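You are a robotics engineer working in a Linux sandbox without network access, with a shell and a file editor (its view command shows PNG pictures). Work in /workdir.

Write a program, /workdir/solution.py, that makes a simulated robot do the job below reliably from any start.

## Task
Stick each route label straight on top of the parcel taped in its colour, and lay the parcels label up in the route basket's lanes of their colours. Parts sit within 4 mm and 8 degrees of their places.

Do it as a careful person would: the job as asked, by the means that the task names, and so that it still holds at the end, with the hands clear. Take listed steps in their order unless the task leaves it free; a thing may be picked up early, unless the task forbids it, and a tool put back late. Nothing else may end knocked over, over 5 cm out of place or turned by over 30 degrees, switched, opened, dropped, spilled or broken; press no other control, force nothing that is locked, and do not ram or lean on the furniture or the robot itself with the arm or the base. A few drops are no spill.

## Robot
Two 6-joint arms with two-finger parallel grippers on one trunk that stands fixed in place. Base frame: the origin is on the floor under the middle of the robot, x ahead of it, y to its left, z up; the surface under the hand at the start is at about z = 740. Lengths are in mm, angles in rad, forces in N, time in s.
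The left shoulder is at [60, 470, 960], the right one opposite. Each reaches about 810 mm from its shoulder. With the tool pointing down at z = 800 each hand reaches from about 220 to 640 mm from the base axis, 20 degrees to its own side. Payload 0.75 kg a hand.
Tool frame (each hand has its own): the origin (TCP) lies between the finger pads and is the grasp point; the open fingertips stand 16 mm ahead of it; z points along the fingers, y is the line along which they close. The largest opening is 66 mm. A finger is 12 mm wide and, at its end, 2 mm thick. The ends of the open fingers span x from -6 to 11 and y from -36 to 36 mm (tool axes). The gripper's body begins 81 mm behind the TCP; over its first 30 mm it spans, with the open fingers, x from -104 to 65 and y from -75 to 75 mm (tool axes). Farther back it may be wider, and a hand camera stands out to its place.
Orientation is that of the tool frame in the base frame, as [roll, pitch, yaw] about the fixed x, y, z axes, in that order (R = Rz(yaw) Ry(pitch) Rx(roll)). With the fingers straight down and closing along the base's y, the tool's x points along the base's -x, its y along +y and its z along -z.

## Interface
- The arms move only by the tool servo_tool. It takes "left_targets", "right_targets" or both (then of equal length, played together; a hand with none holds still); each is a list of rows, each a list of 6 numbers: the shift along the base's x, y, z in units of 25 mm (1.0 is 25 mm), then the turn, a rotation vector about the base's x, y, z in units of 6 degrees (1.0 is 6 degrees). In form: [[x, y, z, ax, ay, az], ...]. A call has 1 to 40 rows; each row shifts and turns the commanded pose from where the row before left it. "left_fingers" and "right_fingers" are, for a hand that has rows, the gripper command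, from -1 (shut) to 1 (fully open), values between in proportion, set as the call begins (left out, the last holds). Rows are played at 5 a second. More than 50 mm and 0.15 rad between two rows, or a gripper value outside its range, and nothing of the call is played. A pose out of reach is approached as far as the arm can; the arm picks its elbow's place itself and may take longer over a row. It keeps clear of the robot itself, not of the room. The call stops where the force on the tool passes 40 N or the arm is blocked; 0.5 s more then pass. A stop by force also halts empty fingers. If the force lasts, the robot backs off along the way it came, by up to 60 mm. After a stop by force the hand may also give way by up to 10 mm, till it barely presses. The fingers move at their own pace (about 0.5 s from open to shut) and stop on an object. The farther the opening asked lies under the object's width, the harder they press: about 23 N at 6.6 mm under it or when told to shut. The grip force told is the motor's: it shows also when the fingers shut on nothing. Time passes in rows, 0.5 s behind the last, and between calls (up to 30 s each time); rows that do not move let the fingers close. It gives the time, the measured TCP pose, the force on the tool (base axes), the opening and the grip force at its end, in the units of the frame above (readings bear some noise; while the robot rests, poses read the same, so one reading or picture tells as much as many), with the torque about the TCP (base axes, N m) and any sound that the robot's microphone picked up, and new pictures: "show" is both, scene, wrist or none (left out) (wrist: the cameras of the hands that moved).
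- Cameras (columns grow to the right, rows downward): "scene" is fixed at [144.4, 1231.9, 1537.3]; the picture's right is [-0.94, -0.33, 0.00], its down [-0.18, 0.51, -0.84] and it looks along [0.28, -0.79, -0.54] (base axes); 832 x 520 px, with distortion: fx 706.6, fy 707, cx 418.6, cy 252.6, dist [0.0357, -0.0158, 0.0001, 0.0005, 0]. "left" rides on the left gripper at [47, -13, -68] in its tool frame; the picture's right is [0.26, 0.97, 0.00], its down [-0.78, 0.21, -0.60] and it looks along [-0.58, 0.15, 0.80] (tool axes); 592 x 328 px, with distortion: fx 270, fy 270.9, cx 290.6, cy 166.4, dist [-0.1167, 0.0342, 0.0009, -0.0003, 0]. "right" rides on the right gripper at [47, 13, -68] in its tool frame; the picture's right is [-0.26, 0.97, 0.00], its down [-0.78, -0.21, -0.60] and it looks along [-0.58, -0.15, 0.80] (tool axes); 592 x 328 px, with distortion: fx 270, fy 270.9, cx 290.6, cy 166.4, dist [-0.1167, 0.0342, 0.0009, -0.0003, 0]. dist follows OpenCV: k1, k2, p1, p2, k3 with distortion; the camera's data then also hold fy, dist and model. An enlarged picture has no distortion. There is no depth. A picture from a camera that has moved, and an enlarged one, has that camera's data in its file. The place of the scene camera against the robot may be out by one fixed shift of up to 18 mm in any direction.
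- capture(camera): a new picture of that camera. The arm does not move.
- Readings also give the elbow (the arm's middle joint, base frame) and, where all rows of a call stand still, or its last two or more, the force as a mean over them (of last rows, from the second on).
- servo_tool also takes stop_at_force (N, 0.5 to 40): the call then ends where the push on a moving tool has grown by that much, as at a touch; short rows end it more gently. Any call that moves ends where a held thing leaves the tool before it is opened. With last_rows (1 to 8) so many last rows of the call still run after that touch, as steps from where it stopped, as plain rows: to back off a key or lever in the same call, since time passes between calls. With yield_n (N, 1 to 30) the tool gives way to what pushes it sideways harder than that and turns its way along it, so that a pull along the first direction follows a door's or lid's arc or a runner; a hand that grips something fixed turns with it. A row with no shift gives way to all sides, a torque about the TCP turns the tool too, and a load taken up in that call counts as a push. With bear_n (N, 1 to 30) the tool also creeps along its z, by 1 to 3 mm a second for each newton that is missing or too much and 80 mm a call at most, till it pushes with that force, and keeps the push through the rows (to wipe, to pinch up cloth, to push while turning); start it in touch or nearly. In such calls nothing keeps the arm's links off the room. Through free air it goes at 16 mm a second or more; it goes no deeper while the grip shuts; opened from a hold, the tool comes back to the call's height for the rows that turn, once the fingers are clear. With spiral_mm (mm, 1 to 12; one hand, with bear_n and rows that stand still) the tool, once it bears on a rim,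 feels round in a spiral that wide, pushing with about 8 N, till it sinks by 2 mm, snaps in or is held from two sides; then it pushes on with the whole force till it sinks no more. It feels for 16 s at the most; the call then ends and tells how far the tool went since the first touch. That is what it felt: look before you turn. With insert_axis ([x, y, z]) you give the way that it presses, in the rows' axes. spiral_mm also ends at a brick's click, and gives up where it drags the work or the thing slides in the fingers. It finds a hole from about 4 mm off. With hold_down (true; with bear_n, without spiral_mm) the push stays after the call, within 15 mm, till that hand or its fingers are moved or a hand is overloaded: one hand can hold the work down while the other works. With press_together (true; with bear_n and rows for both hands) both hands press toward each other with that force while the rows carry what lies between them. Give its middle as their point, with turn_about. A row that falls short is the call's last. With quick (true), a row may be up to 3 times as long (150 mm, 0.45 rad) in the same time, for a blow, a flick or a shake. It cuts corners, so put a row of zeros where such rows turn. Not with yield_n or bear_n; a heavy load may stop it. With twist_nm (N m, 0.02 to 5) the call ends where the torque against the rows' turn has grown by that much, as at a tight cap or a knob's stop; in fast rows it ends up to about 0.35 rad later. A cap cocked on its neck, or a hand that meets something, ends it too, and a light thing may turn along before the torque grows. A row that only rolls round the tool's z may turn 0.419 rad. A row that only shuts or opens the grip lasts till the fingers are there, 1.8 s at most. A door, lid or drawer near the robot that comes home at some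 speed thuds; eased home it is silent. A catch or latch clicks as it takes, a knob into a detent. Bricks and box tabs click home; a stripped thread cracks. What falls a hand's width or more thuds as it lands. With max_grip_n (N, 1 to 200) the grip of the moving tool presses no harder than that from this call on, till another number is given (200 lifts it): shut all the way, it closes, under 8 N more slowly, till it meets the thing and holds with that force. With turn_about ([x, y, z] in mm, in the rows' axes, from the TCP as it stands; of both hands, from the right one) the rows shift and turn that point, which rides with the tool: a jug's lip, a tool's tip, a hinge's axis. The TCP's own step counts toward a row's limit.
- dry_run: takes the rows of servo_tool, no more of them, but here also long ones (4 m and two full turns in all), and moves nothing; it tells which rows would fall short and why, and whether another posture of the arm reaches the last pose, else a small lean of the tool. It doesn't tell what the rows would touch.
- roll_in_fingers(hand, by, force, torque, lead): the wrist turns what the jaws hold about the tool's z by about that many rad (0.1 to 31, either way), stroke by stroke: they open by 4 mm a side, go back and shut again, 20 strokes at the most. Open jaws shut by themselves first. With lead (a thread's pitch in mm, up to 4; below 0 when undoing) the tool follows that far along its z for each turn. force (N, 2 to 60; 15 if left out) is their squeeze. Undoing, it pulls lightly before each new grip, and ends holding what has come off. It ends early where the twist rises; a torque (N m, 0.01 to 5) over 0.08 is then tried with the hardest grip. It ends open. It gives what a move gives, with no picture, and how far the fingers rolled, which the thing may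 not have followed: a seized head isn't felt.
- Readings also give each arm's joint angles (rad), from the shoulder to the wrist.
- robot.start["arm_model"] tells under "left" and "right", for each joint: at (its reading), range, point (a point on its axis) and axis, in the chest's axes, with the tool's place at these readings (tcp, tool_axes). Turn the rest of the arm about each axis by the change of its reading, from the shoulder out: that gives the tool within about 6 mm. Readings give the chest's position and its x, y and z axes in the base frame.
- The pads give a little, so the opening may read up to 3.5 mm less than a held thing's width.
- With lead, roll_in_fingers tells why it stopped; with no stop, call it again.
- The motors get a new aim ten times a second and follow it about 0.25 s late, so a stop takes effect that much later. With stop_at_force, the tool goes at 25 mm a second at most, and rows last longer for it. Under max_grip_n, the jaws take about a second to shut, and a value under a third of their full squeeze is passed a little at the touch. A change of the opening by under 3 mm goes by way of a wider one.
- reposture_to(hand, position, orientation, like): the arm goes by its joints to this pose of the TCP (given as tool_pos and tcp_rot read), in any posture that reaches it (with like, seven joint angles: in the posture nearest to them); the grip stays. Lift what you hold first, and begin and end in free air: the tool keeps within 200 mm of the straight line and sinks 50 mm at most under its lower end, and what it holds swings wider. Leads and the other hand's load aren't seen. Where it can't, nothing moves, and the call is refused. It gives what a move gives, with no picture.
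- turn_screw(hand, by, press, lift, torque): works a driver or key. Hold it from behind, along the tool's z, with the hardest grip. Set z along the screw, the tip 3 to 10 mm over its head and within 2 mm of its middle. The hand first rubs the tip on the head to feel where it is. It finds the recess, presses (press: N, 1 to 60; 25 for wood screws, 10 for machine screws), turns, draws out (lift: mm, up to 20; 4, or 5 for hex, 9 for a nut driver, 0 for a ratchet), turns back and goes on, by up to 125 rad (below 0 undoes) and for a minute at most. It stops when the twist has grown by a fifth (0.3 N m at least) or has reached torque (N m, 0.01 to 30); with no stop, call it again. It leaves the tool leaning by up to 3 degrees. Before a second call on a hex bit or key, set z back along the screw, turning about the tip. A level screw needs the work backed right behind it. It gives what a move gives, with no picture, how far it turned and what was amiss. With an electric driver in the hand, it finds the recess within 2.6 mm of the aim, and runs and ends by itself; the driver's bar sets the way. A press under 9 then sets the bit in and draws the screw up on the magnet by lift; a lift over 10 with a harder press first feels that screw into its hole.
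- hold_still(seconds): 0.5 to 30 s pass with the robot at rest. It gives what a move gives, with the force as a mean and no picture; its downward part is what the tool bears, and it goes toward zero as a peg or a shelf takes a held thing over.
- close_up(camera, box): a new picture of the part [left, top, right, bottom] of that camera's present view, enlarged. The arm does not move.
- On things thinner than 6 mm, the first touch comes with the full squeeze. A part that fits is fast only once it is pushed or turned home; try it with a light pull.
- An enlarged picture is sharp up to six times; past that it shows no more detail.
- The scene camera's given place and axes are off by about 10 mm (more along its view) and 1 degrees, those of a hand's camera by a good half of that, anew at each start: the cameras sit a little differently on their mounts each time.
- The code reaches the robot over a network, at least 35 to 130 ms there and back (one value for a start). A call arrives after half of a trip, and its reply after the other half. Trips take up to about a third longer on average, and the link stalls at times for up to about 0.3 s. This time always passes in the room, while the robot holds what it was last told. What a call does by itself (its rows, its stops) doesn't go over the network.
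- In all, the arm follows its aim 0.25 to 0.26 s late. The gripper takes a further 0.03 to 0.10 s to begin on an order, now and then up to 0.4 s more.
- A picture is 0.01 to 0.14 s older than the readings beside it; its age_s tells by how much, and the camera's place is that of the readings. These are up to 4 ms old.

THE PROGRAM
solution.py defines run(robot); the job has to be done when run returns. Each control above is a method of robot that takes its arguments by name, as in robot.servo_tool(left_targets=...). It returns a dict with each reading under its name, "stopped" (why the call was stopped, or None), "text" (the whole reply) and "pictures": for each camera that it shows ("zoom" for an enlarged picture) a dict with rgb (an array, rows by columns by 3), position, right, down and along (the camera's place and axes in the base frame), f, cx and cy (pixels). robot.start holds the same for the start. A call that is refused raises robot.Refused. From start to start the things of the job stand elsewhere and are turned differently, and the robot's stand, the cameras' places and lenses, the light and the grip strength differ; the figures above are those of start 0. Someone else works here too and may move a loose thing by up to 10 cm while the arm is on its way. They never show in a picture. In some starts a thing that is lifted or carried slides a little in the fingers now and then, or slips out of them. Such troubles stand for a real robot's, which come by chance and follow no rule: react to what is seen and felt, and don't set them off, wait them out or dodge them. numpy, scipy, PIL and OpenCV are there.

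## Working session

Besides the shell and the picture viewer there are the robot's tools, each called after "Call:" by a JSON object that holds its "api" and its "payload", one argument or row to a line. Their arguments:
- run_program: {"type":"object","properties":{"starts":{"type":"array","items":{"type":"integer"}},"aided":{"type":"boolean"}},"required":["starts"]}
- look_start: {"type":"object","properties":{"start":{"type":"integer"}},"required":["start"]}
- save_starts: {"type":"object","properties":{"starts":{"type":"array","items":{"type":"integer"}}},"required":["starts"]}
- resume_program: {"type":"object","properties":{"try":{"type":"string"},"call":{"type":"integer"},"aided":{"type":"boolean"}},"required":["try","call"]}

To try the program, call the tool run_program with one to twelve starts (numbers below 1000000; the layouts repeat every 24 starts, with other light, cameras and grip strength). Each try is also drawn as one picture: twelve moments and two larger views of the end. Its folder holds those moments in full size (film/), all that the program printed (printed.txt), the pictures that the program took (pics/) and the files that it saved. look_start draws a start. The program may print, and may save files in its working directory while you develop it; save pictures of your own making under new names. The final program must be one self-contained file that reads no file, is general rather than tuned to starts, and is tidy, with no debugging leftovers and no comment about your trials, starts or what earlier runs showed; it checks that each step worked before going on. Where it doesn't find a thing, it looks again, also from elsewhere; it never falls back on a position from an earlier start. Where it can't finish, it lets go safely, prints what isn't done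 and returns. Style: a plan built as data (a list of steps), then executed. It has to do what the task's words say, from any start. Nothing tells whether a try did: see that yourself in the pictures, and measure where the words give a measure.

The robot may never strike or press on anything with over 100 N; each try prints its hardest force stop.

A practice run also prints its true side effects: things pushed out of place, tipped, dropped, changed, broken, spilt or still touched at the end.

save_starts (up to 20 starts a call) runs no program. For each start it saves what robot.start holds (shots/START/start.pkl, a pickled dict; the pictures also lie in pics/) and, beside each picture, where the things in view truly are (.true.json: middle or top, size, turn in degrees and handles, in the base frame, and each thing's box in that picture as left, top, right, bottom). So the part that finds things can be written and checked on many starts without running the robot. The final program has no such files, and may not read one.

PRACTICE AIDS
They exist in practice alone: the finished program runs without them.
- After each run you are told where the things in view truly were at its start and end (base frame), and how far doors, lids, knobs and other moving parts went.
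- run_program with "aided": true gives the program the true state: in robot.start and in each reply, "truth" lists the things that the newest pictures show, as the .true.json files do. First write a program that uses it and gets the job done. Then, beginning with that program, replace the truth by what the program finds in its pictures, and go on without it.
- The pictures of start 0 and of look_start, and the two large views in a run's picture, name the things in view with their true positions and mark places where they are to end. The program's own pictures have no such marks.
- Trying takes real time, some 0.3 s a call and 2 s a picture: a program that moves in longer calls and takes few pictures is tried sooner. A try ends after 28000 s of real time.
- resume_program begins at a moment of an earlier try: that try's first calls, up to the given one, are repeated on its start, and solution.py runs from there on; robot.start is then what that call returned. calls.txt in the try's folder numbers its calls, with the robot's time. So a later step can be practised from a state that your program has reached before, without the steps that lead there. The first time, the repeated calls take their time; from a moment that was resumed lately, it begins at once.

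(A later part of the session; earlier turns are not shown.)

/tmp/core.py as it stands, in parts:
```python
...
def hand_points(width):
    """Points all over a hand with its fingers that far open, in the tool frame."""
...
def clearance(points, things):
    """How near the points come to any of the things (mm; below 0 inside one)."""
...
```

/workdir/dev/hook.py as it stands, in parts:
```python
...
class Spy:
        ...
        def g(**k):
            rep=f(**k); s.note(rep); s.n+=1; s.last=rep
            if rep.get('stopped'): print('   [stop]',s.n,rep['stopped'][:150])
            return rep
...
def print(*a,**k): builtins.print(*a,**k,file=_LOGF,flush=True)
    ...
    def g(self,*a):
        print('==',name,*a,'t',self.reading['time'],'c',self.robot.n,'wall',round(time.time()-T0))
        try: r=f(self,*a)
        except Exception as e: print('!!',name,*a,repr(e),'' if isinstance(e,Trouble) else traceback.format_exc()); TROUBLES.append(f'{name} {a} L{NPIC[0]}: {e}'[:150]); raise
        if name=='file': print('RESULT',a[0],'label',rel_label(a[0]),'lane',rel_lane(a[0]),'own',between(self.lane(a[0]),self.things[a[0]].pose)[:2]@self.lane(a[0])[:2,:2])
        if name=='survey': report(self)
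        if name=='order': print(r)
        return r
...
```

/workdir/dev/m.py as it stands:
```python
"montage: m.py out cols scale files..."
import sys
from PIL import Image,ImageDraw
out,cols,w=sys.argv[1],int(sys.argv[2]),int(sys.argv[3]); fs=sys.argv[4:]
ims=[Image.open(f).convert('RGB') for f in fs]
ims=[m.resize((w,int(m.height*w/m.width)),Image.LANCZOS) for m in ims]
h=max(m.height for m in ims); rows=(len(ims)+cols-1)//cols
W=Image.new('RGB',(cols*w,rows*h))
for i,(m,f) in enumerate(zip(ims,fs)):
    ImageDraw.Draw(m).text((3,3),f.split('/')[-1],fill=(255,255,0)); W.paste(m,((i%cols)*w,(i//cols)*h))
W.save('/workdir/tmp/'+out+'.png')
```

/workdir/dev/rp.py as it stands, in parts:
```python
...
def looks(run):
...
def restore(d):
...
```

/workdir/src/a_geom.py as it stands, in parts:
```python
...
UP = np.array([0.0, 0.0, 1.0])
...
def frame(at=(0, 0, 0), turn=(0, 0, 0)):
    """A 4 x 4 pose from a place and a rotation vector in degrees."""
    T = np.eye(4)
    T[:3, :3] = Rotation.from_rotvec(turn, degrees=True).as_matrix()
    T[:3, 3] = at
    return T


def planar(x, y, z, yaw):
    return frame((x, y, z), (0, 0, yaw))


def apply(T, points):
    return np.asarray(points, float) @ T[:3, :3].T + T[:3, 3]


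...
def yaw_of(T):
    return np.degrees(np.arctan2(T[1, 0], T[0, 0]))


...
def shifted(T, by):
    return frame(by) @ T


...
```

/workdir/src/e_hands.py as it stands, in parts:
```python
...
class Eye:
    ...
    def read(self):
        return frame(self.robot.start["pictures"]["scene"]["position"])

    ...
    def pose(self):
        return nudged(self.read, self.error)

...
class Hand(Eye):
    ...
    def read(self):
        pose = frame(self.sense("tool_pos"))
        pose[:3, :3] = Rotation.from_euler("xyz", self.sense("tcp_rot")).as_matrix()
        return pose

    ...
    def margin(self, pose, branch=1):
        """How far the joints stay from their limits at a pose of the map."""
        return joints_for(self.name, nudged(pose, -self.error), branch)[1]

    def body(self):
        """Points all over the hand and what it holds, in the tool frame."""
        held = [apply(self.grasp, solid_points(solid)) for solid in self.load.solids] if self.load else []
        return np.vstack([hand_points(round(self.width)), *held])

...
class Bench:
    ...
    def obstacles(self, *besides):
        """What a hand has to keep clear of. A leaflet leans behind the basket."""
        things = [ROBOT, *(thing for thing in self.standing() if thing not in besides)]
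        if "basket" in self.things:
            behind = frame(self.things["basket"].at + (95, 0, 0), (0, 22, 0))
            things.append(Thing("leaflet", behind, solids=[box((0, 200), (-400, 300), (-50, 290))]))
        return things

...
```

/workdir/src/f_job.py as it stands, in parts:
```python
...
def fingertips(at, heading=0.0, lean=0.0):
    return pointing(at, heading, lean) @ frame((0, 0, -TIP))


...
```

Call:
{"api": "run_program", "payload": {
  "starts": [0,5,16,11,22,17],
  "aided": true
}}

```text
start 0: the program ran to its end; ended at 215 s after 149 calls; force stops 0; side effects: none; picture: runs/032_start0/film.png
truly, at the start (base frame, mm): route basket middle [578.0, 290.0, 787.0], turned -79.0 degrees; red-taped parcel middle [313.0, 69.0, 765.0], turned 88.0 degrees; red route label middle [560.0, -49.0, 815.0], turned -102.0 degrees; yellow-taped parcel middle [311.0, 530.0, 761.0], turned 43.0 degrees; yellow route label middle [522.0, -228.0, 815.0], turned -102.0 degrees; green-taped parcel middle [366.0, -174.0, 768.0], turned -104.0 degrees; green route label middle [573.0, 11.0, 815.0], turned -102.0 degrees; purple-taped parcel middle [341.0, 264.0, 763.0], turned 124.0 degrees; purple route label middle [535.0, -168.0, 815.0], turned -102.0 degrees; orange-taped parcel middle [344.0, 396.0, 766.0], turned -75.0 degrees; orange route label middle [548.0, -108.0, 815.0], turned -102.0 degrees; label dispenser middle [582.0, -115.0, 777.0], turned -102.0 degrees
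truly, at the end (base frame, mm): route basket middle [578.0, 290.0, 787.0], turned -79.0 degrees; red-taped parcel middle [422.0, 116.0, 765.0], turned -61.0 degrees; red route label middle [556.0, -3.0, 816.0], turned -48.0 degrees; yellow-taped parcel middle [311.0, 530.0, 761.0], turned 43.0 degrees; yellow route label middle [522.0, -228.0, 815.0], turned -102.0 degrees; green-taped parcel middle [366.0, -174.0, 768.0], turned -104.0 degrees; green route label middle [573.0, 11.0, 815.0], turned -102.0 degrees; purple-taped parcel middle [341.0, 264.0, 763.0], turned 124.0 degrees; purple route label middle [535.0, -168.0, 815.0], turned -102.0 degrees; orange-taped parcel middle [344.0, 396.0, 766.0], turned -75.0 degrees; orange route label middle [548.0, -108.0, 815.0], turned -102.0 degrees; label dispenser middle [582.0, -115.0, 777.0], turned -102.0 degrees; hand cream box middle [355.0, 680.0, 753.0], turned -5.0 degrees; plaster box middle [505.0, 680.0, 751.0], turned 5.0 degrees; leaflet middle [807.0, 213.0, 873.0], turned -90.0 degrees
stick ('red',) L18: the red parcel is no longer under its label
stick ('red',) L31: the red label is not to be seen at its parcel
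stick ('red',) L36: the red label is not to be seen at its parcel
stick ('red',) L41: the red label is not to be seen at its parcel
wall 312 red yel gre pur ora

start 5: the program ran to its end; ended at 879 s after 674 calls; force stops 0; side effects: none; picture: runs/032_start5/film.png
truly, at the start (base frame, mm): route basket middle [611.0, 295.0, 787.0], turned -93.0 degrees; red-taped parcel middle [413.0, 140.0, 765.0], turned -81.0 degrees; red route label middle [444.0, -126.0, 815.0], turned -69.0 degrees; yellow-taped parcel middle [355.0, 507.0, 761.0], turned 163.0 degrees; yellow route label middle [511.0, -296.0, 815.0], turned -69.0 degrees; green-taped parcel middle [323.0, -21.0, 768.0], turned 13.0 degrees; green route label middle [422.0, -69.0, 815.0], turned -69.0 degrees; purple-taped parcel middle [435.0, 376.0, 763.0], turned 76.0 degrees; purple route label middle [489.0, -240.0, 815.0], turned -69.0 degrees; orange-taped parcel middle [377.0, 236.0, 766.0], turned -97.0 degrees; orange route label middle [466.0, -183.0, 815.0], turned -69.0 degrees; label dispenser middle [499.0, -170.0, 777.0], turned -69.0 degrees
truly, at the end (base frame, mm): route basket middle [611.0, 295.0, 787.0], turned -93.0 degrees; red-taped parcel middle [619.0, 442.0, 769.0], turned -93.0 degrees; red route label middle [618.0, 442.0, 794.0], turned -92.0 degrees; yellow-taped parcel middle [617.0, 368.0, 765.0], turned 87.0 degrees; yellow route label middle [617.0, 368.0, 786.0], turned -93.0 degrees; green-taped parcel middle [614.0, 294.0, 772.0], turned -93.0 degrees; green route label middle [613.0, 295.0, 800.0], turned -93.0 degrees; purple-taped parcel middle [608.0, 221.0, 767.0], turned -93.0 degrees; purple route label middle [607.0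, 219.0, 790.0], turned -93.0 degrees; orange-taped parcel middle [605.0, 147.0, 770.0], turned 87.0 degrees; orange route label middle [603.0, 147.0, 797.0], turned -92.0 degrees; leaflet middle [824.0, 152.0, 873.0], turned -91.0 degrees; label dispenser middle [500.0, -169.0, 777.0], turned -69.0 degrees; plaster box middle [555.0, 630.0, 751.0], turned 5.0 degrees; track roller middle [575.0, -585.0, 762.0], turned 90.0 degrees; hand cream box middle [405.0, 630.0, 753.0], turned -5.0 degrees
truly, parts that move: brown folding box inner wall turns from 90 (shut) to 0 (open) degrees: -0 at the start, -0 to -0 on the way, -0 at the end; brown folding box right front ear turns from 90 (shut) to 0 (open) degrees: -0 at the start, -0 to -0 on the way, -0 at the end; brown folding box left front ear turns from 90 (shut) to 0 (open) degrees: -0 at the start, -0 to -0 on the way, -0 at the end; brown folding box wall top turns from 90 (shut) to 0 (open) degrees: -0 at the start, -0 to -0 on the way, -0 at the end
wall 1058 red L-1,-0,1 P0,-1,0 yel L-0,-0,-0 P2,-1,0 gre L-1,1,-0 P3,-1,0 pur L-1,-2,-0 P1,-0,0 ora L-2,-0,1 P2,-0,0

start 16: the program ran to its end; ended at 794 s after 605 calls; force stops 0; side effects: none; picture: runs/032_start16/film.png
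truly, at the start (base frame, mm): route basket middle [624.0, 400.0, 787.0], turned 83.0 degrees; red-taped parcel middle [398.0, 101.0, 765.0], turned 10.0 degrees; red route label middle [539.0, -85.0, 815.0], turned -84.0 degrees; yellow-taped parcel middle [435.0, 582.0, 761.0], turned 107.0 degrees; yellow route label middle [559.0, -267.0, 815.0], turned -84.0 degrees; green-taped parcel middle [696.0, 107.0, 768.0], turned 179.0 degrees; green route label middle [533.0, -25.0, 815.0], turned -84.0 degrees; purple-taped parcel middle [344.0, 269.0, 763.0], turned 52.0 degrees; purple route label middle [553.0, -207.0, 815.0], turned -84.0 degrees; orange-taped parcel middle [359.0, 397.0, 766.0], turned 66.0 degrees; orange route label middle [546.0, -146.0, 815.0], turned -84.0 degrees; label dispenser middle [581.0, -142.0, 777.0], turned -84.0 degrees
truly, at the end (base frame, mm): route basket middle [624.0, 400.0, 787.0], turned 83.0 degrees; red-taped parcel middle [604.0, 254.0, 769.0], turned 82.0 degrees; red route label middle [605.0, 255.0, 794.0], turned 83.0 degrees; yellow-taped parcel middle [612.0, 327.0, 765.0], turned -98.0 degrees; yellow route label middle [612.0, 327.0, 786.0], turned 82.0 degrees; green-taped parcel middle [696.0, 107.0, 768.0], turned 179.0 degrees; green route label middle [534.0, -25.0, 815.0], turned -84.0 degrees; purple-taped parcel middle [632.0, 475.0, 767.0], turned 83.0 degrees; purple route label middle [633.0, 475.0, 790.0], turned 82.0 degrees; orange-taped parcel middle [643.0, 548.0, 770.0], turned 83.0 degrees; orange route label middle [644.0, 549.0, 797.0], turned 83.0 degrees; plaster box middle [555.0, 680.0, 751.0], turned 5.0 degrees; hand cream box middle [405.0, 680.0, 753.0], turned -5.0 degrees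; label dispenser middle [582.0, -142.0, 777.0], turned -84.0 degrees; leaflet middle [855.0, 212.0, 873.0], turned -93.0 degrees; track roller middle [575.0, -535.0, 762.0], turned 90.0 degrees
truly, parts that move: brown folding box inner wall turns from 90 (shut) to 0 (open) degrees: -0 at the start, -0 to -0 on the way, -0 at the end; brown folding box wall top turns from 90 (shut) to 0 (open) degrees: -0 at the start, -0 to -0 on the way, -0 at the end; brown folding box left front ear turns from 90 (shut) to 0 (open) degrees: -0 at the start, -0 to -0 on the way, -0 at the end; brown folding box front wall turns from 90 (shut) to 0 (open) degrees: -0 at the start, -0 to -0 on the way, -0 at the end; brown folding box right front ear turns from 90 (shut) to 0 (open) degrees: -0 at the start, -0 to -0 on the way, -0 at the end
fetch ('orange',) L108: the orange has been moved
fetch ('green',) L143: there is no room to label the green parcel
fetch ('green',) L145: there is no room to label the green parcel
fetch ('green',) L147: there is no room to label the green parcel
fetch ('green',) L149: there is no room to label the green parcel
wall 961 red L-1,-1,1 P2,-1,-1 yel L-0,0,-0 P3,-0,-1 gre pur L-1,-0,-1 P1,-1,0 ora L-1,-1,-0 P-1,-1,0

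start 11: the program ran to its end; ended at 989 s after 708 calls; force stops 0; side effects: none; picture: runs/032_start11/film.png
truly, at the start (base frame, mm): route basket middle [573.0, 210.0, 787.0], turned 92.0 degrees; red-taped parcel middle [387.0, -98.0, 765.0], turned 92.0 degrees; red route label middle [567.0, -123.0, 815.0], turned -73.0 degrees; yellow-taped parcel middle [362.0, 463.0, 761.0], turned -41.0 degrees; yellow route label middle [620.0, -298.0, 815.0], turned -73.0 degrees; green-taped parcel middle [393.0, 28.0, 768.0], turned 84.0 degrees; green route label middle [550.0, -65.0, 815.0], turned -73.0 degrees; purple-taped parcel middle [404.0, 190.0, 763.0], turned -90.0 degrees; purple route label middle [602.0, -240.0, 815.0], turned -73.0 degrees; orange-taped parcel middle [356.0, 284.0, 766.0], turned -74.0 degrees; orange route label middle [585.0, -181.0, 815.0], turned -73.0 degrees; label dispenser middle [618.0, -171.0, 777.0], turned -73.0 degrees
truly, at the end (base frame, mm): route basket middle [573.0, 210.0, 787.0], turned 92.0 degrees; red-taped parcel middle [576.0, 63.0, 769.0], turned -88.0 degrees; red route label middle [577.0, 64.0, 794.0], turned 91.0 degrees; yellow-taped parcel middle [576.0, 136.0, 765.0], turned 91.0 degrees; yellow route label middle [576.0, 136.0, 786.0], turned 91.0 degrees; green-taped parcel middle [573.0, 211.0, 772.0], turned 92.0 degrees; green route label middle [573.0, 212.0, 800.0], turned 92.0 degrees; purple-taped parcel middle [571.0, 284.0, 767.0], turned -88.0 degrees; purple route label middle [571.0, 285.0, 790.0], turned 91.0 degrees; orange-taped parcel middle [569.0, 359.0, 770.0], turned 92.0 degrees; orange route label middle [569.0, 359.0, 797.0], turned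 91.0 degrees; label dispenser middle [621.0, -170.0, 777.0], turned -73.0 degrees; leaflet middle [851.0, 85.0, 873.0], turned -86.0 degrees; track roller middle [575.0, -585.0, 762.0], turned 90.0 degrees
truly, parts that move: brown folding box inner wall turns from 90 (shut) to 0 (open) degrees: -0 at the start, -0 to -0 on the way, -0 at the end; brown folding box wall top turns from 90 (shut) to 0 (open) degrees: -0 at the start, -0 to -0 on the way, -0 at the end; brown folding box left front ear turns from 90 (shut) to 0 (open) degrees: -0 at the start, -0 to -0 on the way, -0 at the end
wall 1213 red L-1,-1,-1 P2,-1,0 yel L0,0,-0 P-0,0,-1 gre L-0,-1,0 P-0,-1,0 pur L-0,-1,-1 P-1,-0,0 ora L0,0,-1 P-1,-1,0

start 22: the program ran to its end; ended at 1087 s after 786 calls; force stops 0; side effects: none; picture: runs/032_start22/film.png
truly, at the start (base frame, mm): route basket middle [642.0, 219.0, 787.0], turned -91.0 degrees; red-taped parcel middle [374.0, 74.0, 765.0], turned -60.0 degrees; red route label middle [545.0, -133.0, 815.0], turned -91.0 degrees; yellow-taped parcel middle [478.0, 417.0, 761.0], turned 10.0 degrees; yellow route label middle [543.0, -316.0, 815.0], turned -91.0 degrees; green-taped parcel middle [426.0, -100.0, 768.0], turned -145.0 degrees; green route label middle [546.0, -72.0, 815.0], turned -91.0 degrees; purple-taped parcel middle [406.0, 226.0, 763.0], turned 65.0 degrees; purple route label middle [544.0, -255.0, 815.0], turned -91.0 degrees; orange-taped parcel middle [356.0, 337.0, 766.0], turned -77.0 degrees; orange route label middle [544.0, -194.0, 815.0], turned -91.0 degrees; label dispenser middle [579.0, -195.0, 777.0], turned -91.0 degrees
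truly, at the end (base frame, mm): route basket middle [642.0, 219.0, 787.0], turned -91.0 degrees; red-taped parcel middle [647.0, 367.0, 769.0], turned -91.0 degrees; red route label middle [646.0, 366.0, 794.0], turned -92.0 degrees; yellow-taped parcel middle [645.0, 294.0, 765.0], turned -91.0 degrees; yellow route label middle [645.0, 294.0, 786.0], turned -91.0 degrees; green-taped parcel middle [641.0, 219.0, 772.0], turned 89.0 degrees; green route label middle [640.0, 219.0, 800.0], turned -91.0 degrees; purple-taped parcel middle [642.0, 144.0, 767.0], turned -92.0 degrees; purple route label middle [642.0, 145.0, 790.0], turned -91.0 degrees; orange-taped parcel middle [641.0, 71.0, 770.0], turned -91.0 degrees; orange route label middle [641.0, 72.0, 797.0], turned -91.0 degrees; leaflet middle [848.0, 173.0, 873.0], turned -87.0 degrees; label dispenser middle [581.0, -195.0, 777.0], turned -90.0 degrees; track roller middle [575.0, -585.0, 762.0], turned 90.0 degrees
truly, parts that move: brown folding box left front ear turns from 90 (shut) to 0 (open) degrees: -0 at the start, -0 to -0 on the way, -0 at the end; brown folding box left side turns from 90 (shut) to 0 (open) degrees: -0 at the start, -0 to -0 on the way, -0 at the end; brown folding box inner wall turns from 90 (shut) to 0 (open) degrees: -0 at the start, -0 to -0 on the way, -0 at the end; brown folding box wall top turns from 90 (shut) to 0 (open) degrees: -0 at the start, -0 to -0 on the way, -0 at the end
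fetch ('green',) L151: the left hand was held up on its way
wall 1389 red L-1,-1,-1 P2,0,0 yel L0,0,0 P2,1,0 gre L-1,-0,-0 P-1,-0,0 pur L-0,1,1 P1,-1,-1 ora L-0,1,0 P2,0,0

start 17: the program ran to its end; ended at 954 s after 732 calls; force stops 0; side effects: none; picture: runs/032_start17/film.png
truly, at the start (base frame, mm): route basket middle [562.0, 254.0, 787.0], turned 75.0 degrees; red-taped parcel middle [381.0, -59.0, 765.0], turned 169.0 degrees; red route label middle [553.0, -116.0, 815.0], turned -81.0 degrees; yellow-taped parcel middle [300.0, 491.0, 761.0], turned 20.0 degrees; yellow route label middle [581.0, -296.0, 815.0], turned -81.0 degrees; green-taped parcel middle [472.0, -94.0, 768.0], turned 171.0 degrees; green route label middle [544.0, -55.0, 815.0], turned -81.0 degrees; purple-taped parcel middle [338.0, 212.0, 763.0], turned -62.0 degrees; purple route label middle [572.0, -236.0, 815.0], turned -81.0 degrees; orange-taped parcel middle [339.0, 345.0, 766.0], turned -91.0 degrees; orange route label middle [563.0, -176.0, 815.0], turned -81.0 degrees; label dispenser middle [597.0, -171.0, 777.0], turned -81.0 degrees
truly, at the end (base frame, mm): route basket middle [562.0, 254.0, 787.0], turned 75.0 degrees; red-taped parcel middle [523.0, 111.0, 769.0], turned -105.0 degrees; red route label middle [524.0, 110.0, 794.0], turned 75.0 degrees; yellow-taped parcel middle [540.0, 184.0, 765.0], turned 75.0 degrees; yellow route label middle [540.0, 184.0, 786.0], turned 75.0 degrees; green-taped parcel middle [562.0, 253.0, 772.0], turned -105.0 degrees; green route label middle [563.0, 254.0, 800.0], turned 75.0 degrees; purple-taped parcel middle [581.0, 326.0, 767.0], turned 75.0 degrees; purple route label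 middle [581.0, 326.0, 790.0], turned 75.0 degrees; orange-taped parcel middle [601.0, 397.0, 770.0], turned -105.0 degrees; orange route label middle [601.0, 397.0, 797.0], turned 76.0 degrees; leaflet middle [819.0, 150.0, 873.0], turned -90.0 degrees; label dispenser middle [601.0, -170.0, 777.0], turned -82.0 degrees; track roller middle [525.0, -585.0, 762.0], turned 90.0 degrees; track roller middle [525.0, -628.0, 762.0], turned 90.0 degrees; plaster box middle [505.0, 630.0, 751.0], turned 5.0 degrees
truly, parts that move: brown folding box inner wall turns from 90 (shut) to 0 (open) degrees: -0 at the start, -0 to -0 on the way, -0 at the end; brown folding box wall top turns from 90 (shut) to 0 (open) degrees: -0 at the start, -0 to -0 on the way, -0 at the end; brown folding box right front ear turns from 90 (shut) to 0 (open) degrees: -0 at the start, -0 to -0 on the way, -0 at the end; brown folding box left front ear turns from 90 (shut) to 0 (open) degrees: -0 at the start, -0 to -0 on the way, -0 at the end; brown folding box front wall turns from 90 (shut) to 0 (open) degrees: -0 at the start, -0 to -0 on the way, -0 at the end
fetch ('red',) L5: the right camera does not see the red where it was
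file ('orange',) L127: the orange parcel slipped out
wall 1196 red L-1,1,-0 P1,0,0 yel L0,0,0 P3,-1,0 gre L-1,-1,-0 P-0,1,0 pur L-0,0,0 P0,-0,0 ora L-0,0,1 P-1,-0,0
```

```bash
cd /workdir && sed 's/  */ /g;s/\[ /[/g' runs/032_start0/log.txt | cut -c1-170 | sed -n 1,75p; ls runs/032_start0/L0{1[4-9],2*,3[01]}*
```

```text
== survey t 0.0 c 0 wall 0
 L1 c3 scene missed ['dispenser'] err [1.3 2.1 8.1 0. 0.6 0.2] bas:318/362~0.87 red:114/115~0.99 yel:119/119~1.00 gre:116/124~0.94 pur:103/119~0.71 ora:116/122~0.92
 L2 c8 scene missed [] err [1.3 2.2 4. -0.1 0.5 0.2] bas:64/74~0.86 red:101/101~1.00 gre:139/139~1.00 dis:286/290~0.98
 L3 c10 left missed [] err [12.3 -3.4 -1.1 1.3 -0. 1.2] bas:377/377~1.00
 map-truth bas(13,-3,0.7) red(14,-7,1.0) yel(10,-5,0.3) gre(17,-6,1.2) pur(12,-6,1.1) ora(11,-5,1.1) dis(16,-3,0.6)
== order t 19.1 c 10 wall 30
['red', 'yellow', 'purple', 'orange', 'green']
== fetch red t 19.1 c 10 wall 57
 L4 c11 scene missed [] err [0.4 -0.3 3.6 -0. 0.5 0.2] bas:295/343~0.86 red:74/76~0.97 yel:119/119~1.00 pur:103/118~0.71 ora:116/122~0.92 dis:147/164~0.90
 L5 c16 left missed [] err [0. 0. 0.6 0.7 -1.5 0.7] red:89/99~0.85 gre:43/44~0.97
 L6 c19 left missed [] err [0.7 -0.2 0.5 0.5 -1.5 0.6] red:80/87~0.80
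 settle 2.0 [-0.1 -0.1 33.8 0.1] -> [-0.1 -0.1 33.8 0.1] 0 F [1.1, 0.0, 2.1]
 L7 c29 left missed [] err [-3. 1.4 0.4 0.4 -1. 0.6] pur:48/62~0.68
 L8 c31 left missed [] err [-3. 1.5 -0.1 0.4 -0.8 0.5] bas:14/22~0.64 pur:29/30~0.93
 L9 c33 left missed [] err [-3. 1.5 -0.1 0.4 -0.8 0.5] 
 settle 2.5 [0.7 0.7 10.5 0. ] -> [0.7 0.7 10.5 0. ] 0 F [-6.0, 5.3, 1.0]
 L10 c35 left missed [] err [-3. 1.5 -0.1 0.4 -0.8 0.5] 
 settle 4.0 [2.4 0.1 -0.1 0.3] -> [2.4 0.1 -0.1 0.3] 0 F [-5.4, 5.8, 3.7]
 L11 c39 left missed [] err [-1.6 2. 0.2 0.4 -0.4 1. ] bas:81/93~0.76 red:85/85~1.00 pur:46/59~0.68
== peel red t 77.5 c 39 wall 115
 L12 c45 right missed [] err [1.4 -0. -1. -0.5 2. -0.4] dis:125/140~0.82
 L13 c47 right missed [] err [1.1 0.9 -1.4 -0.5 1.9 -0.4] dis:117/125~0.98
 L14 c50 right missed [] err [1.1 1.4 -2.2 -0.7 1.7 -0.5] dis:103/114~0.94
== stick red t 97.3 c 53 wall 138
 L15 c55 right missed [] err [1.5 -2.5 -0.2 -1.3 1.1 -0.8] bas:122/132~0.91 red:109/121~0.88
 L16 c58 left missed [] err [-3. 4.7 -1.3 1. -0.2 1.1] bas:79/79~1.00 red:80/80~1.00 pur:103/105~0.97 ora:15/17~0.81
 L17 c60 left missed [] err [-2.5 4.4 -1.3 1.1 -0.1 1. ] bas:20/22~0.91 red:91/96~0.76 pur:87/93~0.90
 L18 c63true [-25. -30.7 39. 1. ]
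!! stick red Trouble('the red parcel is no longer under its label') 
== recover t 108.9 c 63 wall 158
 L19 c68 scene missed [] err [-16.4 8.8 5.4 0. 0.4 0.2] bas:311/362~0.86 red:74/83~0.86 yel:119/119~1.00 pur:103/119~0.71 ora:116/122~0.92 dis:13/14~0.93
== stick red t 112.6 c 68 wall 165
== fetch red t 112.6 c 68 wall 165
 L20 c69 scene missed [] err [-16.5 8.8 6.6 0.1 0.5 0.2] bas:312/362~0.86 red:106/115~0.91 yel:119/119~1.00 pur:103/119~0.71 ora:116/122~0.92 dis:13/14~0.93
 L21 c74 left missed [] err [-2.2 2.5 -0.3 0.5 -0.3 0.9] bas:165/178~0.97 red:99/99~1.00 pur:93/94~0.99 ora:36/41~0.82
 L22 c77 left missed [] err [-3. 2.3 0.2 0.5 -0.4 0.8] bas:75/93~0.79 red:87/87~1.00 pur:46/51~0.83
 settle 2.0 [-0.9 0.7 33.6 0.3] -> [-0.9 0.7 33.6 0.3] 0 F [-5.7, 4.0, 1.0]
 L23 c84 left missed [] err [-1.8 2.2 -0.5 0.5 -0.5 0.9] bas:37/50~0.69 pur:46/58~0.70
 L24 c86 left missed [] err [-1.8 1.5 -0.2 0.4 -0.6 0.7] bas:15/23~0.65 pur:28/29~0.93
 L25 c88 left missed [] err [-1.8 1.5 -0.2 0.4 -0.6 0.7] 
 settle 2.5 [-0.8 0.8 8.8 -0.2] -> [-0.8 0.8 8.8 -0.2] 0 F [-6.0, 6.1, 0.8]
 L26 c90 left missed [] err [-1.8 1.5 -0.2 0.4 -0.6 0.7] 
 settle 4.0 [2.1 0.5 -0.3 -0. ] -> [2.1 0.5 -0.3 -0. ] 0 F [-2.4, 2.8, 6.5]
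 L27 c94 left missed [] err [-1.6 2.1 0. 0.5 -0.4 0.9] bas:85/98~0.79 red:87/87~1.00 pur:44/54~0.72
 L28 c98 right missed [] err [1.2 -2.9 -0.9 -1.3 1. -0.7] bas:109/125~0.92 red:95/114~0.80
 L29 c102 left missed [] err [-3.2 4.4 -1.9 1.2 -0.1 1.1] bas:89/89~1.00 red:81/81~1.00 pur:104/105~0.97 ora:19/26~0.60
 L30 c104 left missed [] err [-2.9 4.1 -0.9 1.1 -0.2 1. ] bas:24/24~1.00 red:82/84~0.97 pur:87/92~0.92
 L31 c107true [10.8 31.8 40. 34. ]
!! stick red Trouble('the red label is not to be seen at its parcel') 
== recover t 161.9 c 107 wall 244
 L32 c112 scene missed [] err [-17.4 8.6 6.5 0.1 0.4 0.2] bas:309/362~0.85 red:70/83~0.84 yel:119/119~1.00 pur:103/119~0.71 ora:115/122~0.91 dis:14/14~1.00
== stick red t 165.6 c 112 wall 249
 L33 c115 right missed [] err [1. -1.7 0. -1.4 1.1 -0.9] bas:120/135~0.90 red:102/120~0.82
 L34 c118 left missed [] err [-3.5 4.5 -1.2 1. -0.2 1.1] bas:78/78~1.00 red:77/80~0.96 pur:99/101~0.96 ora:17/22~0.65
 L35 c120 left missed [] err [-3. 3.9 -1. 1.1 -0.2 1. ] bas:25/25~1.00 red:84/85~0.99 pur:86/92~0.90
 L36 c122true [9.2 26.9 35. 34. ]
!! stick red Trouble('the red label is not to be seen at its parcel') 
== recover t 178.4 c 122 wall 264
 L37 c127 scene missed [] err [-17.7 8.3 6.9 0.1 0.4 0.2] bas:307/362~0.85 red:73/83~0.88 yel:119/119~1.00 pur:103/119~0.71 ora:116/122~0.92 dis:14/14~1.00
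== stick red t 182.1 c 127 wall 269
 L38 c130 right missed [] err [1. -1.6 -0.2 -1.3 1.1 -0.9] bas:121/135~0.90 red:102/122~0.81
 L39 c134 left missed [] err [-3.3 4.3 -0.9 1.1 -0.2 1.2] bas:95/95~1.00 red:83/83~1.00 pur:105/106~0.97 ora:18/23~0.65
 L40 c136 left missed [] err [-3.2 4.2 -1.1 1.1 -0.2 1. ] bas:25/26~0.96 red:84/84~1.00 pur:88/93~0.92
 L41 c138true [9.7 27.8 35. 34. ]
!! stick red Trouble('the red label is not to be seen at its parcel') 
== let_go t 195.7 c 138 wall 284
== recover t 195.7 c 138 wall 284
 L42 c143 scene missed [] err [-18. 8.1 7.1 0.1 0.4 0.2] bas:312/362~0.86 red:66/83~0.80 yel:119/119~1.00 pur:102/119~0.68 ora:116/122~0.92 dis:14/14~1.00
== retire t 212.8 c 148 wall 310
The red parcel is not done (stick: the red label is not to be seen at its parcel).
stick ('red',) L18: the red parcel is no longer under its label
stick ('red',) L31: the red label is not to be seen at its parcel
stick ('red',) L36: the red label is not to be seen at its parcel
stick ('red',) L41: the red label is not to be seen at its parcel
wall 312 red yel gre pur ora
runs/032_start0/L014_right.jpg
runs/032_start0/L015_right.jpg
runs/032_start0/L016_left.jpg
runs/032_start0/L017_left.jpg
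runs/032_start0/L018_label.jpg
runs/032_start0/L019_scene.jpg
runs/032_start0/L020_scene.jpg
runs/032_start0/L021_left.jpg
runs/032_start0/L022_left.jpg
runs/032_start0/L023_left.jpg
runs/032_start0/L024_left.jpg
runs/032_start0/L025_left.jpg
runs/032_start0/L026_left.jpg
runs/032_start0/L027_left.jpg
runs/032_start0/L028_right.jpg
runs/032_start0/L029_left.jpg
runs/032_start0/L030_left.jpg
runs/032_start0/L031_label.jpg
```

```bash
cd /workdir && python3 dev/m.py a 3 620 runs/032_start0/L01[5-9]* runs/032_start0/L02[0-9]* runs/032_start0/L03[01]*
```

```text
(no output)
```

View /workdir/tmp/a.png

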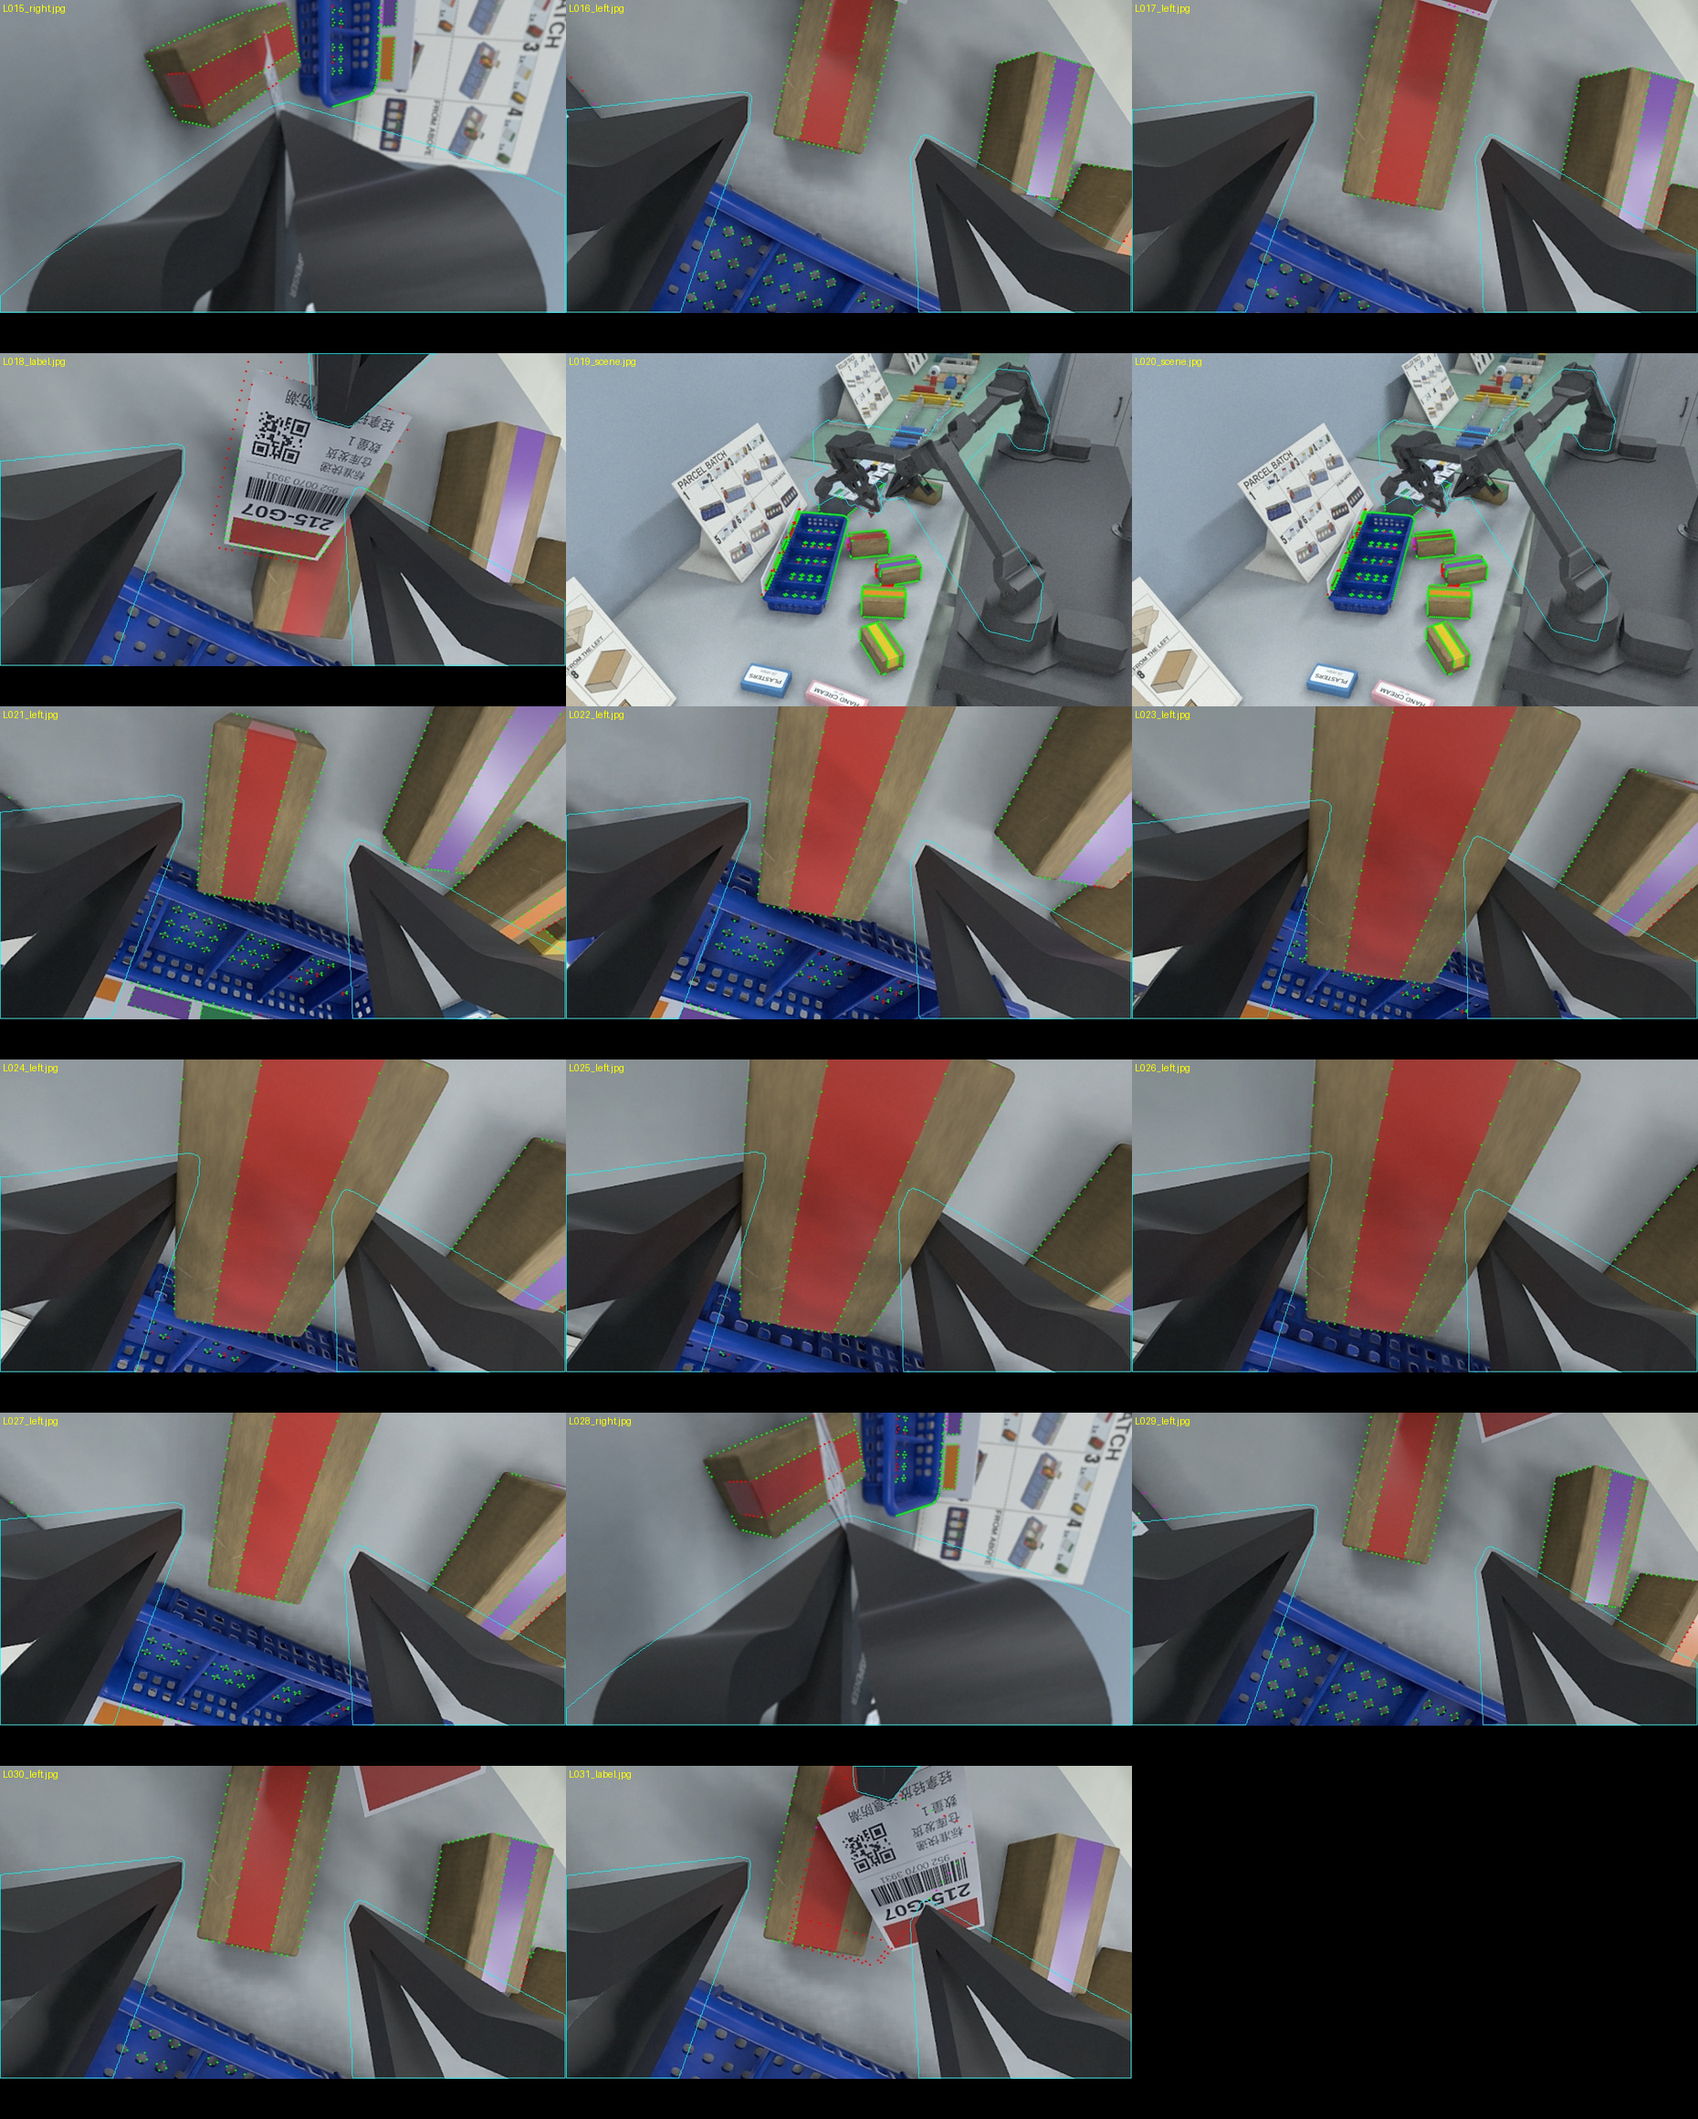

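```bash
cd /workdir && cat > dev/t25.py <<'E'
exec(open('/workdir/dev/rp.py').read())
np.set_printoptions(precision=1,suppress=True,linewidth=200)
L=looks('032_start0')
for l in range(15,43):
    job,eye=restore(L[l]); t=L[l]['truth'].get('red route label'); r=job.right
    print(l,L[l]['eye'],'label true',t['centre'],t['yaw']+90,'model',r.load.at,round(yaw_of(r.load.pose)),'w',r.width,'left tip',apply(job.left.pose,(0,0,16)),'gap',round(clearance(apply(job.left.pose,job.left.body()),[r.load])))
E
python3 dev/t25.py | head -19; sed -n 62,76p runs/032_start0/calls.txt
```

```text
15 right label true [380.0, 89.0, 854.0] 30.0 model [375.8  95.9 857.4] 33 w 0.4 left tip [329.3 399.1 971.9] gap 275
16 left label true [380.0, 89.0, 854.0] 30.0 model [376.6  91.6 859.5] 32 w 0.4 left tip [459.7 142.2 852. ] gap 66
17 left label true [380.0, 89.0, 855.0] 30.0 model [376.6  91.6 859.5] 32 w 0.4 left tip [444.8 134.8 826.7] gap 46
18 left label true [441.0, 138.0, 829.0] 30.0 model [437.5 139.1 834.3] 30 w 0.4 left tip [444.8 134.5 827.5] gap 2
19 scene label true [436.0, 137.0, 869.0] 31.0 model [436.  142.9 877.7] 32 w 0.4 left tip [447.2 130.9 863.1] gap 1
20 scene label true [435.0, 136.0, 869.0] 31.0 model [436.  142.9 877.7] 32 w 0.4 left tip [447.2 130.9 863.1] gap 1
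21 left label true [360.0, -283.0, 920.0] 27.0 model [ 360.  -302.6  922.1] -5 w 0.0 left tip [421.7 173.1 838.6] gap 379
22 left label true [360.0, -283.0, 920.0] 27.0 model [ 360.  -302.6  922.1] -5 w 0.0 left tip [446.5 183.2 801.1] gap 393
23 left label true [360.0, -284.0, 919.0] 27.0 model [ 360.  -302.6  922.1] -5 w 0.0 left tip [417.4 120.4 817.6] gap 327
24 left label true [360.0, -284.0, 919.0] 27.0 model [ 360.  -302.6  922.1] -5 w 0.0 left tip [418.7 119.8 790.4] gap 327
25 left label true [360.0, -284.0, 919.0] 27.0 model [ 360.  -302.6  922.1] -5 w 0.0 left tip [417.7 119.7 775.2] gap 327
26 left label true [360.0, -284.0, 919.0] 27.0 model [ 360.  -302.6  922.1] -5 w 0.0 left tip [420.6 119.3 766. ] gap 327
27 left label true [360.0, -284.0, 919.0] 27.0 model [ 360.  -302.6  922.1] -5 w 0.0 left tip [422.9 117.6 819.5] gap 325
28 right label true [366.0, 113.0, 852.0] 62.0 model [378.3  96.3 854.2] 30 w 0.0 left tip [327.5 397.4 970.2] gap 274
29 left label true [366.0, 114.0, 855.0] 62.0 model [378.6  92.6 854.7] 29 w 0.0 left tip [460.9 142.1 859.2] gap 69
30 left label true [366.0, 115.0, 855.0] 62.0 model [378.6  92.6 854.7] 29 w 0.0 left tip [441.9 135.9 830.4] gap 41
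31 left label true [416.0, 149.0, 830.0] 63.0 model [429.  127.8 831.6] 30 w 0.0 left tip [442.  135.3 831.9] gap 13
32 scene label true [413.0, 145.0, 874.0] 63.0 model [431.8 129.2 883.6] 30 w 0.0 left tip [442.4 132.6 861.6] gap 8
33 right label true [362.0, 116.0, 855.0] 63.0 model [374.8  96.4 858.3] 30 w 0.0 left tip [332.4 398.1 971.8] gap 273
62 108.9 s servo_tool
63 108.9 s capture
64 109.9 s servo_tool
65 110.7 s servo_tool
66 111.4 s servo_tool
67 112.6 s servo_tool
68 112.6 s capture
69 113.5 s capture
70 121.1 s servo_tool
71 121.9 s servo_tool
72 122.7 s servo_tool
73 124.6 s servo_tool
74 124.7 s capture
75 125.9 s servo_tool
76 126.8 s servo_tool
```

```bash
cd /workdir && cat > dev/t26.py <<'E'
exec(open('/workdir/dev/rp.py').read())
np.set_printoptions(precision=2,suppress=True,linewidth=200)
L=looks('032_start16')
for l in (5,143):
  job,eye=restore(L[l]); g=job.things['green']; print(g.at,yaw_of(g.pose),job.left.error)
  obs=job.obstacles(g); res=[]
  for hand in job.hands:
    for lean,off,end,flip,roll,tw,depth in itertools.product(range(0,80,10),(0,15,32,42),(0,180),(0,180),(0,-10,10,-20,20),(0,-10,10),(22,)):
        T=g.pose@planar(0,0,0,end)@frame((-off,0,-depth),(0,0,tw))@frame(turn=(roll,0,0))@fingertips((0,0,0),0,lean)@frame(turn=(0,0,flip))
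        m=min(hand.margin(shifted(T,UP*r)) for r in (0,55))
        if m>0.0: res.append((hand.name,lean,off,end,flip,roll,tw,round(m,2),round(clearance(apply(T,hand_points(66)),obs),1),round(apply(T,hand_points(66))[:,2].min())))
  print(len(res))
  for r in sorted([r for r in res if r[-2]>2],key=lambda r:(abs(r[5])+abs(r[6]),r[1]))[:14]: print(r)
E
python3 dev/t26.py; python3 dev/m.py a 2 830 runs/032_start16/L001* runs/032_start16/L143*
```

```text
[693.47 108.45 796.  ] 89.29489132174108 [-1.01 -5.91  0.24  2.18 -2.86 -2.45]
6
('left', 40, 32, 180, 0, 20, 10, np.float64(0.0), np.float64(7.8), 757)
('left', 40, 32, 180, 180, 20, 10, np.float64(0.0), np.float64(2.4), 760)
('left', 40, 42, 180, 0, 20, 10, np.float64(0.03), np.float64(3.3), 757)
[693.9  108.51 796.  ] 89.15933384137803 [-1.99 -2.32 -1.41  3.    0.23 -1.67]
8
('left', 30, 42, 180, 0, 20, 10, np.float64(0.02), np.float64(7.6), 758)
('left', 30, 42, 180, 180, 20, 10, np.float64(0.02), np.float64(9.3), 761)
```

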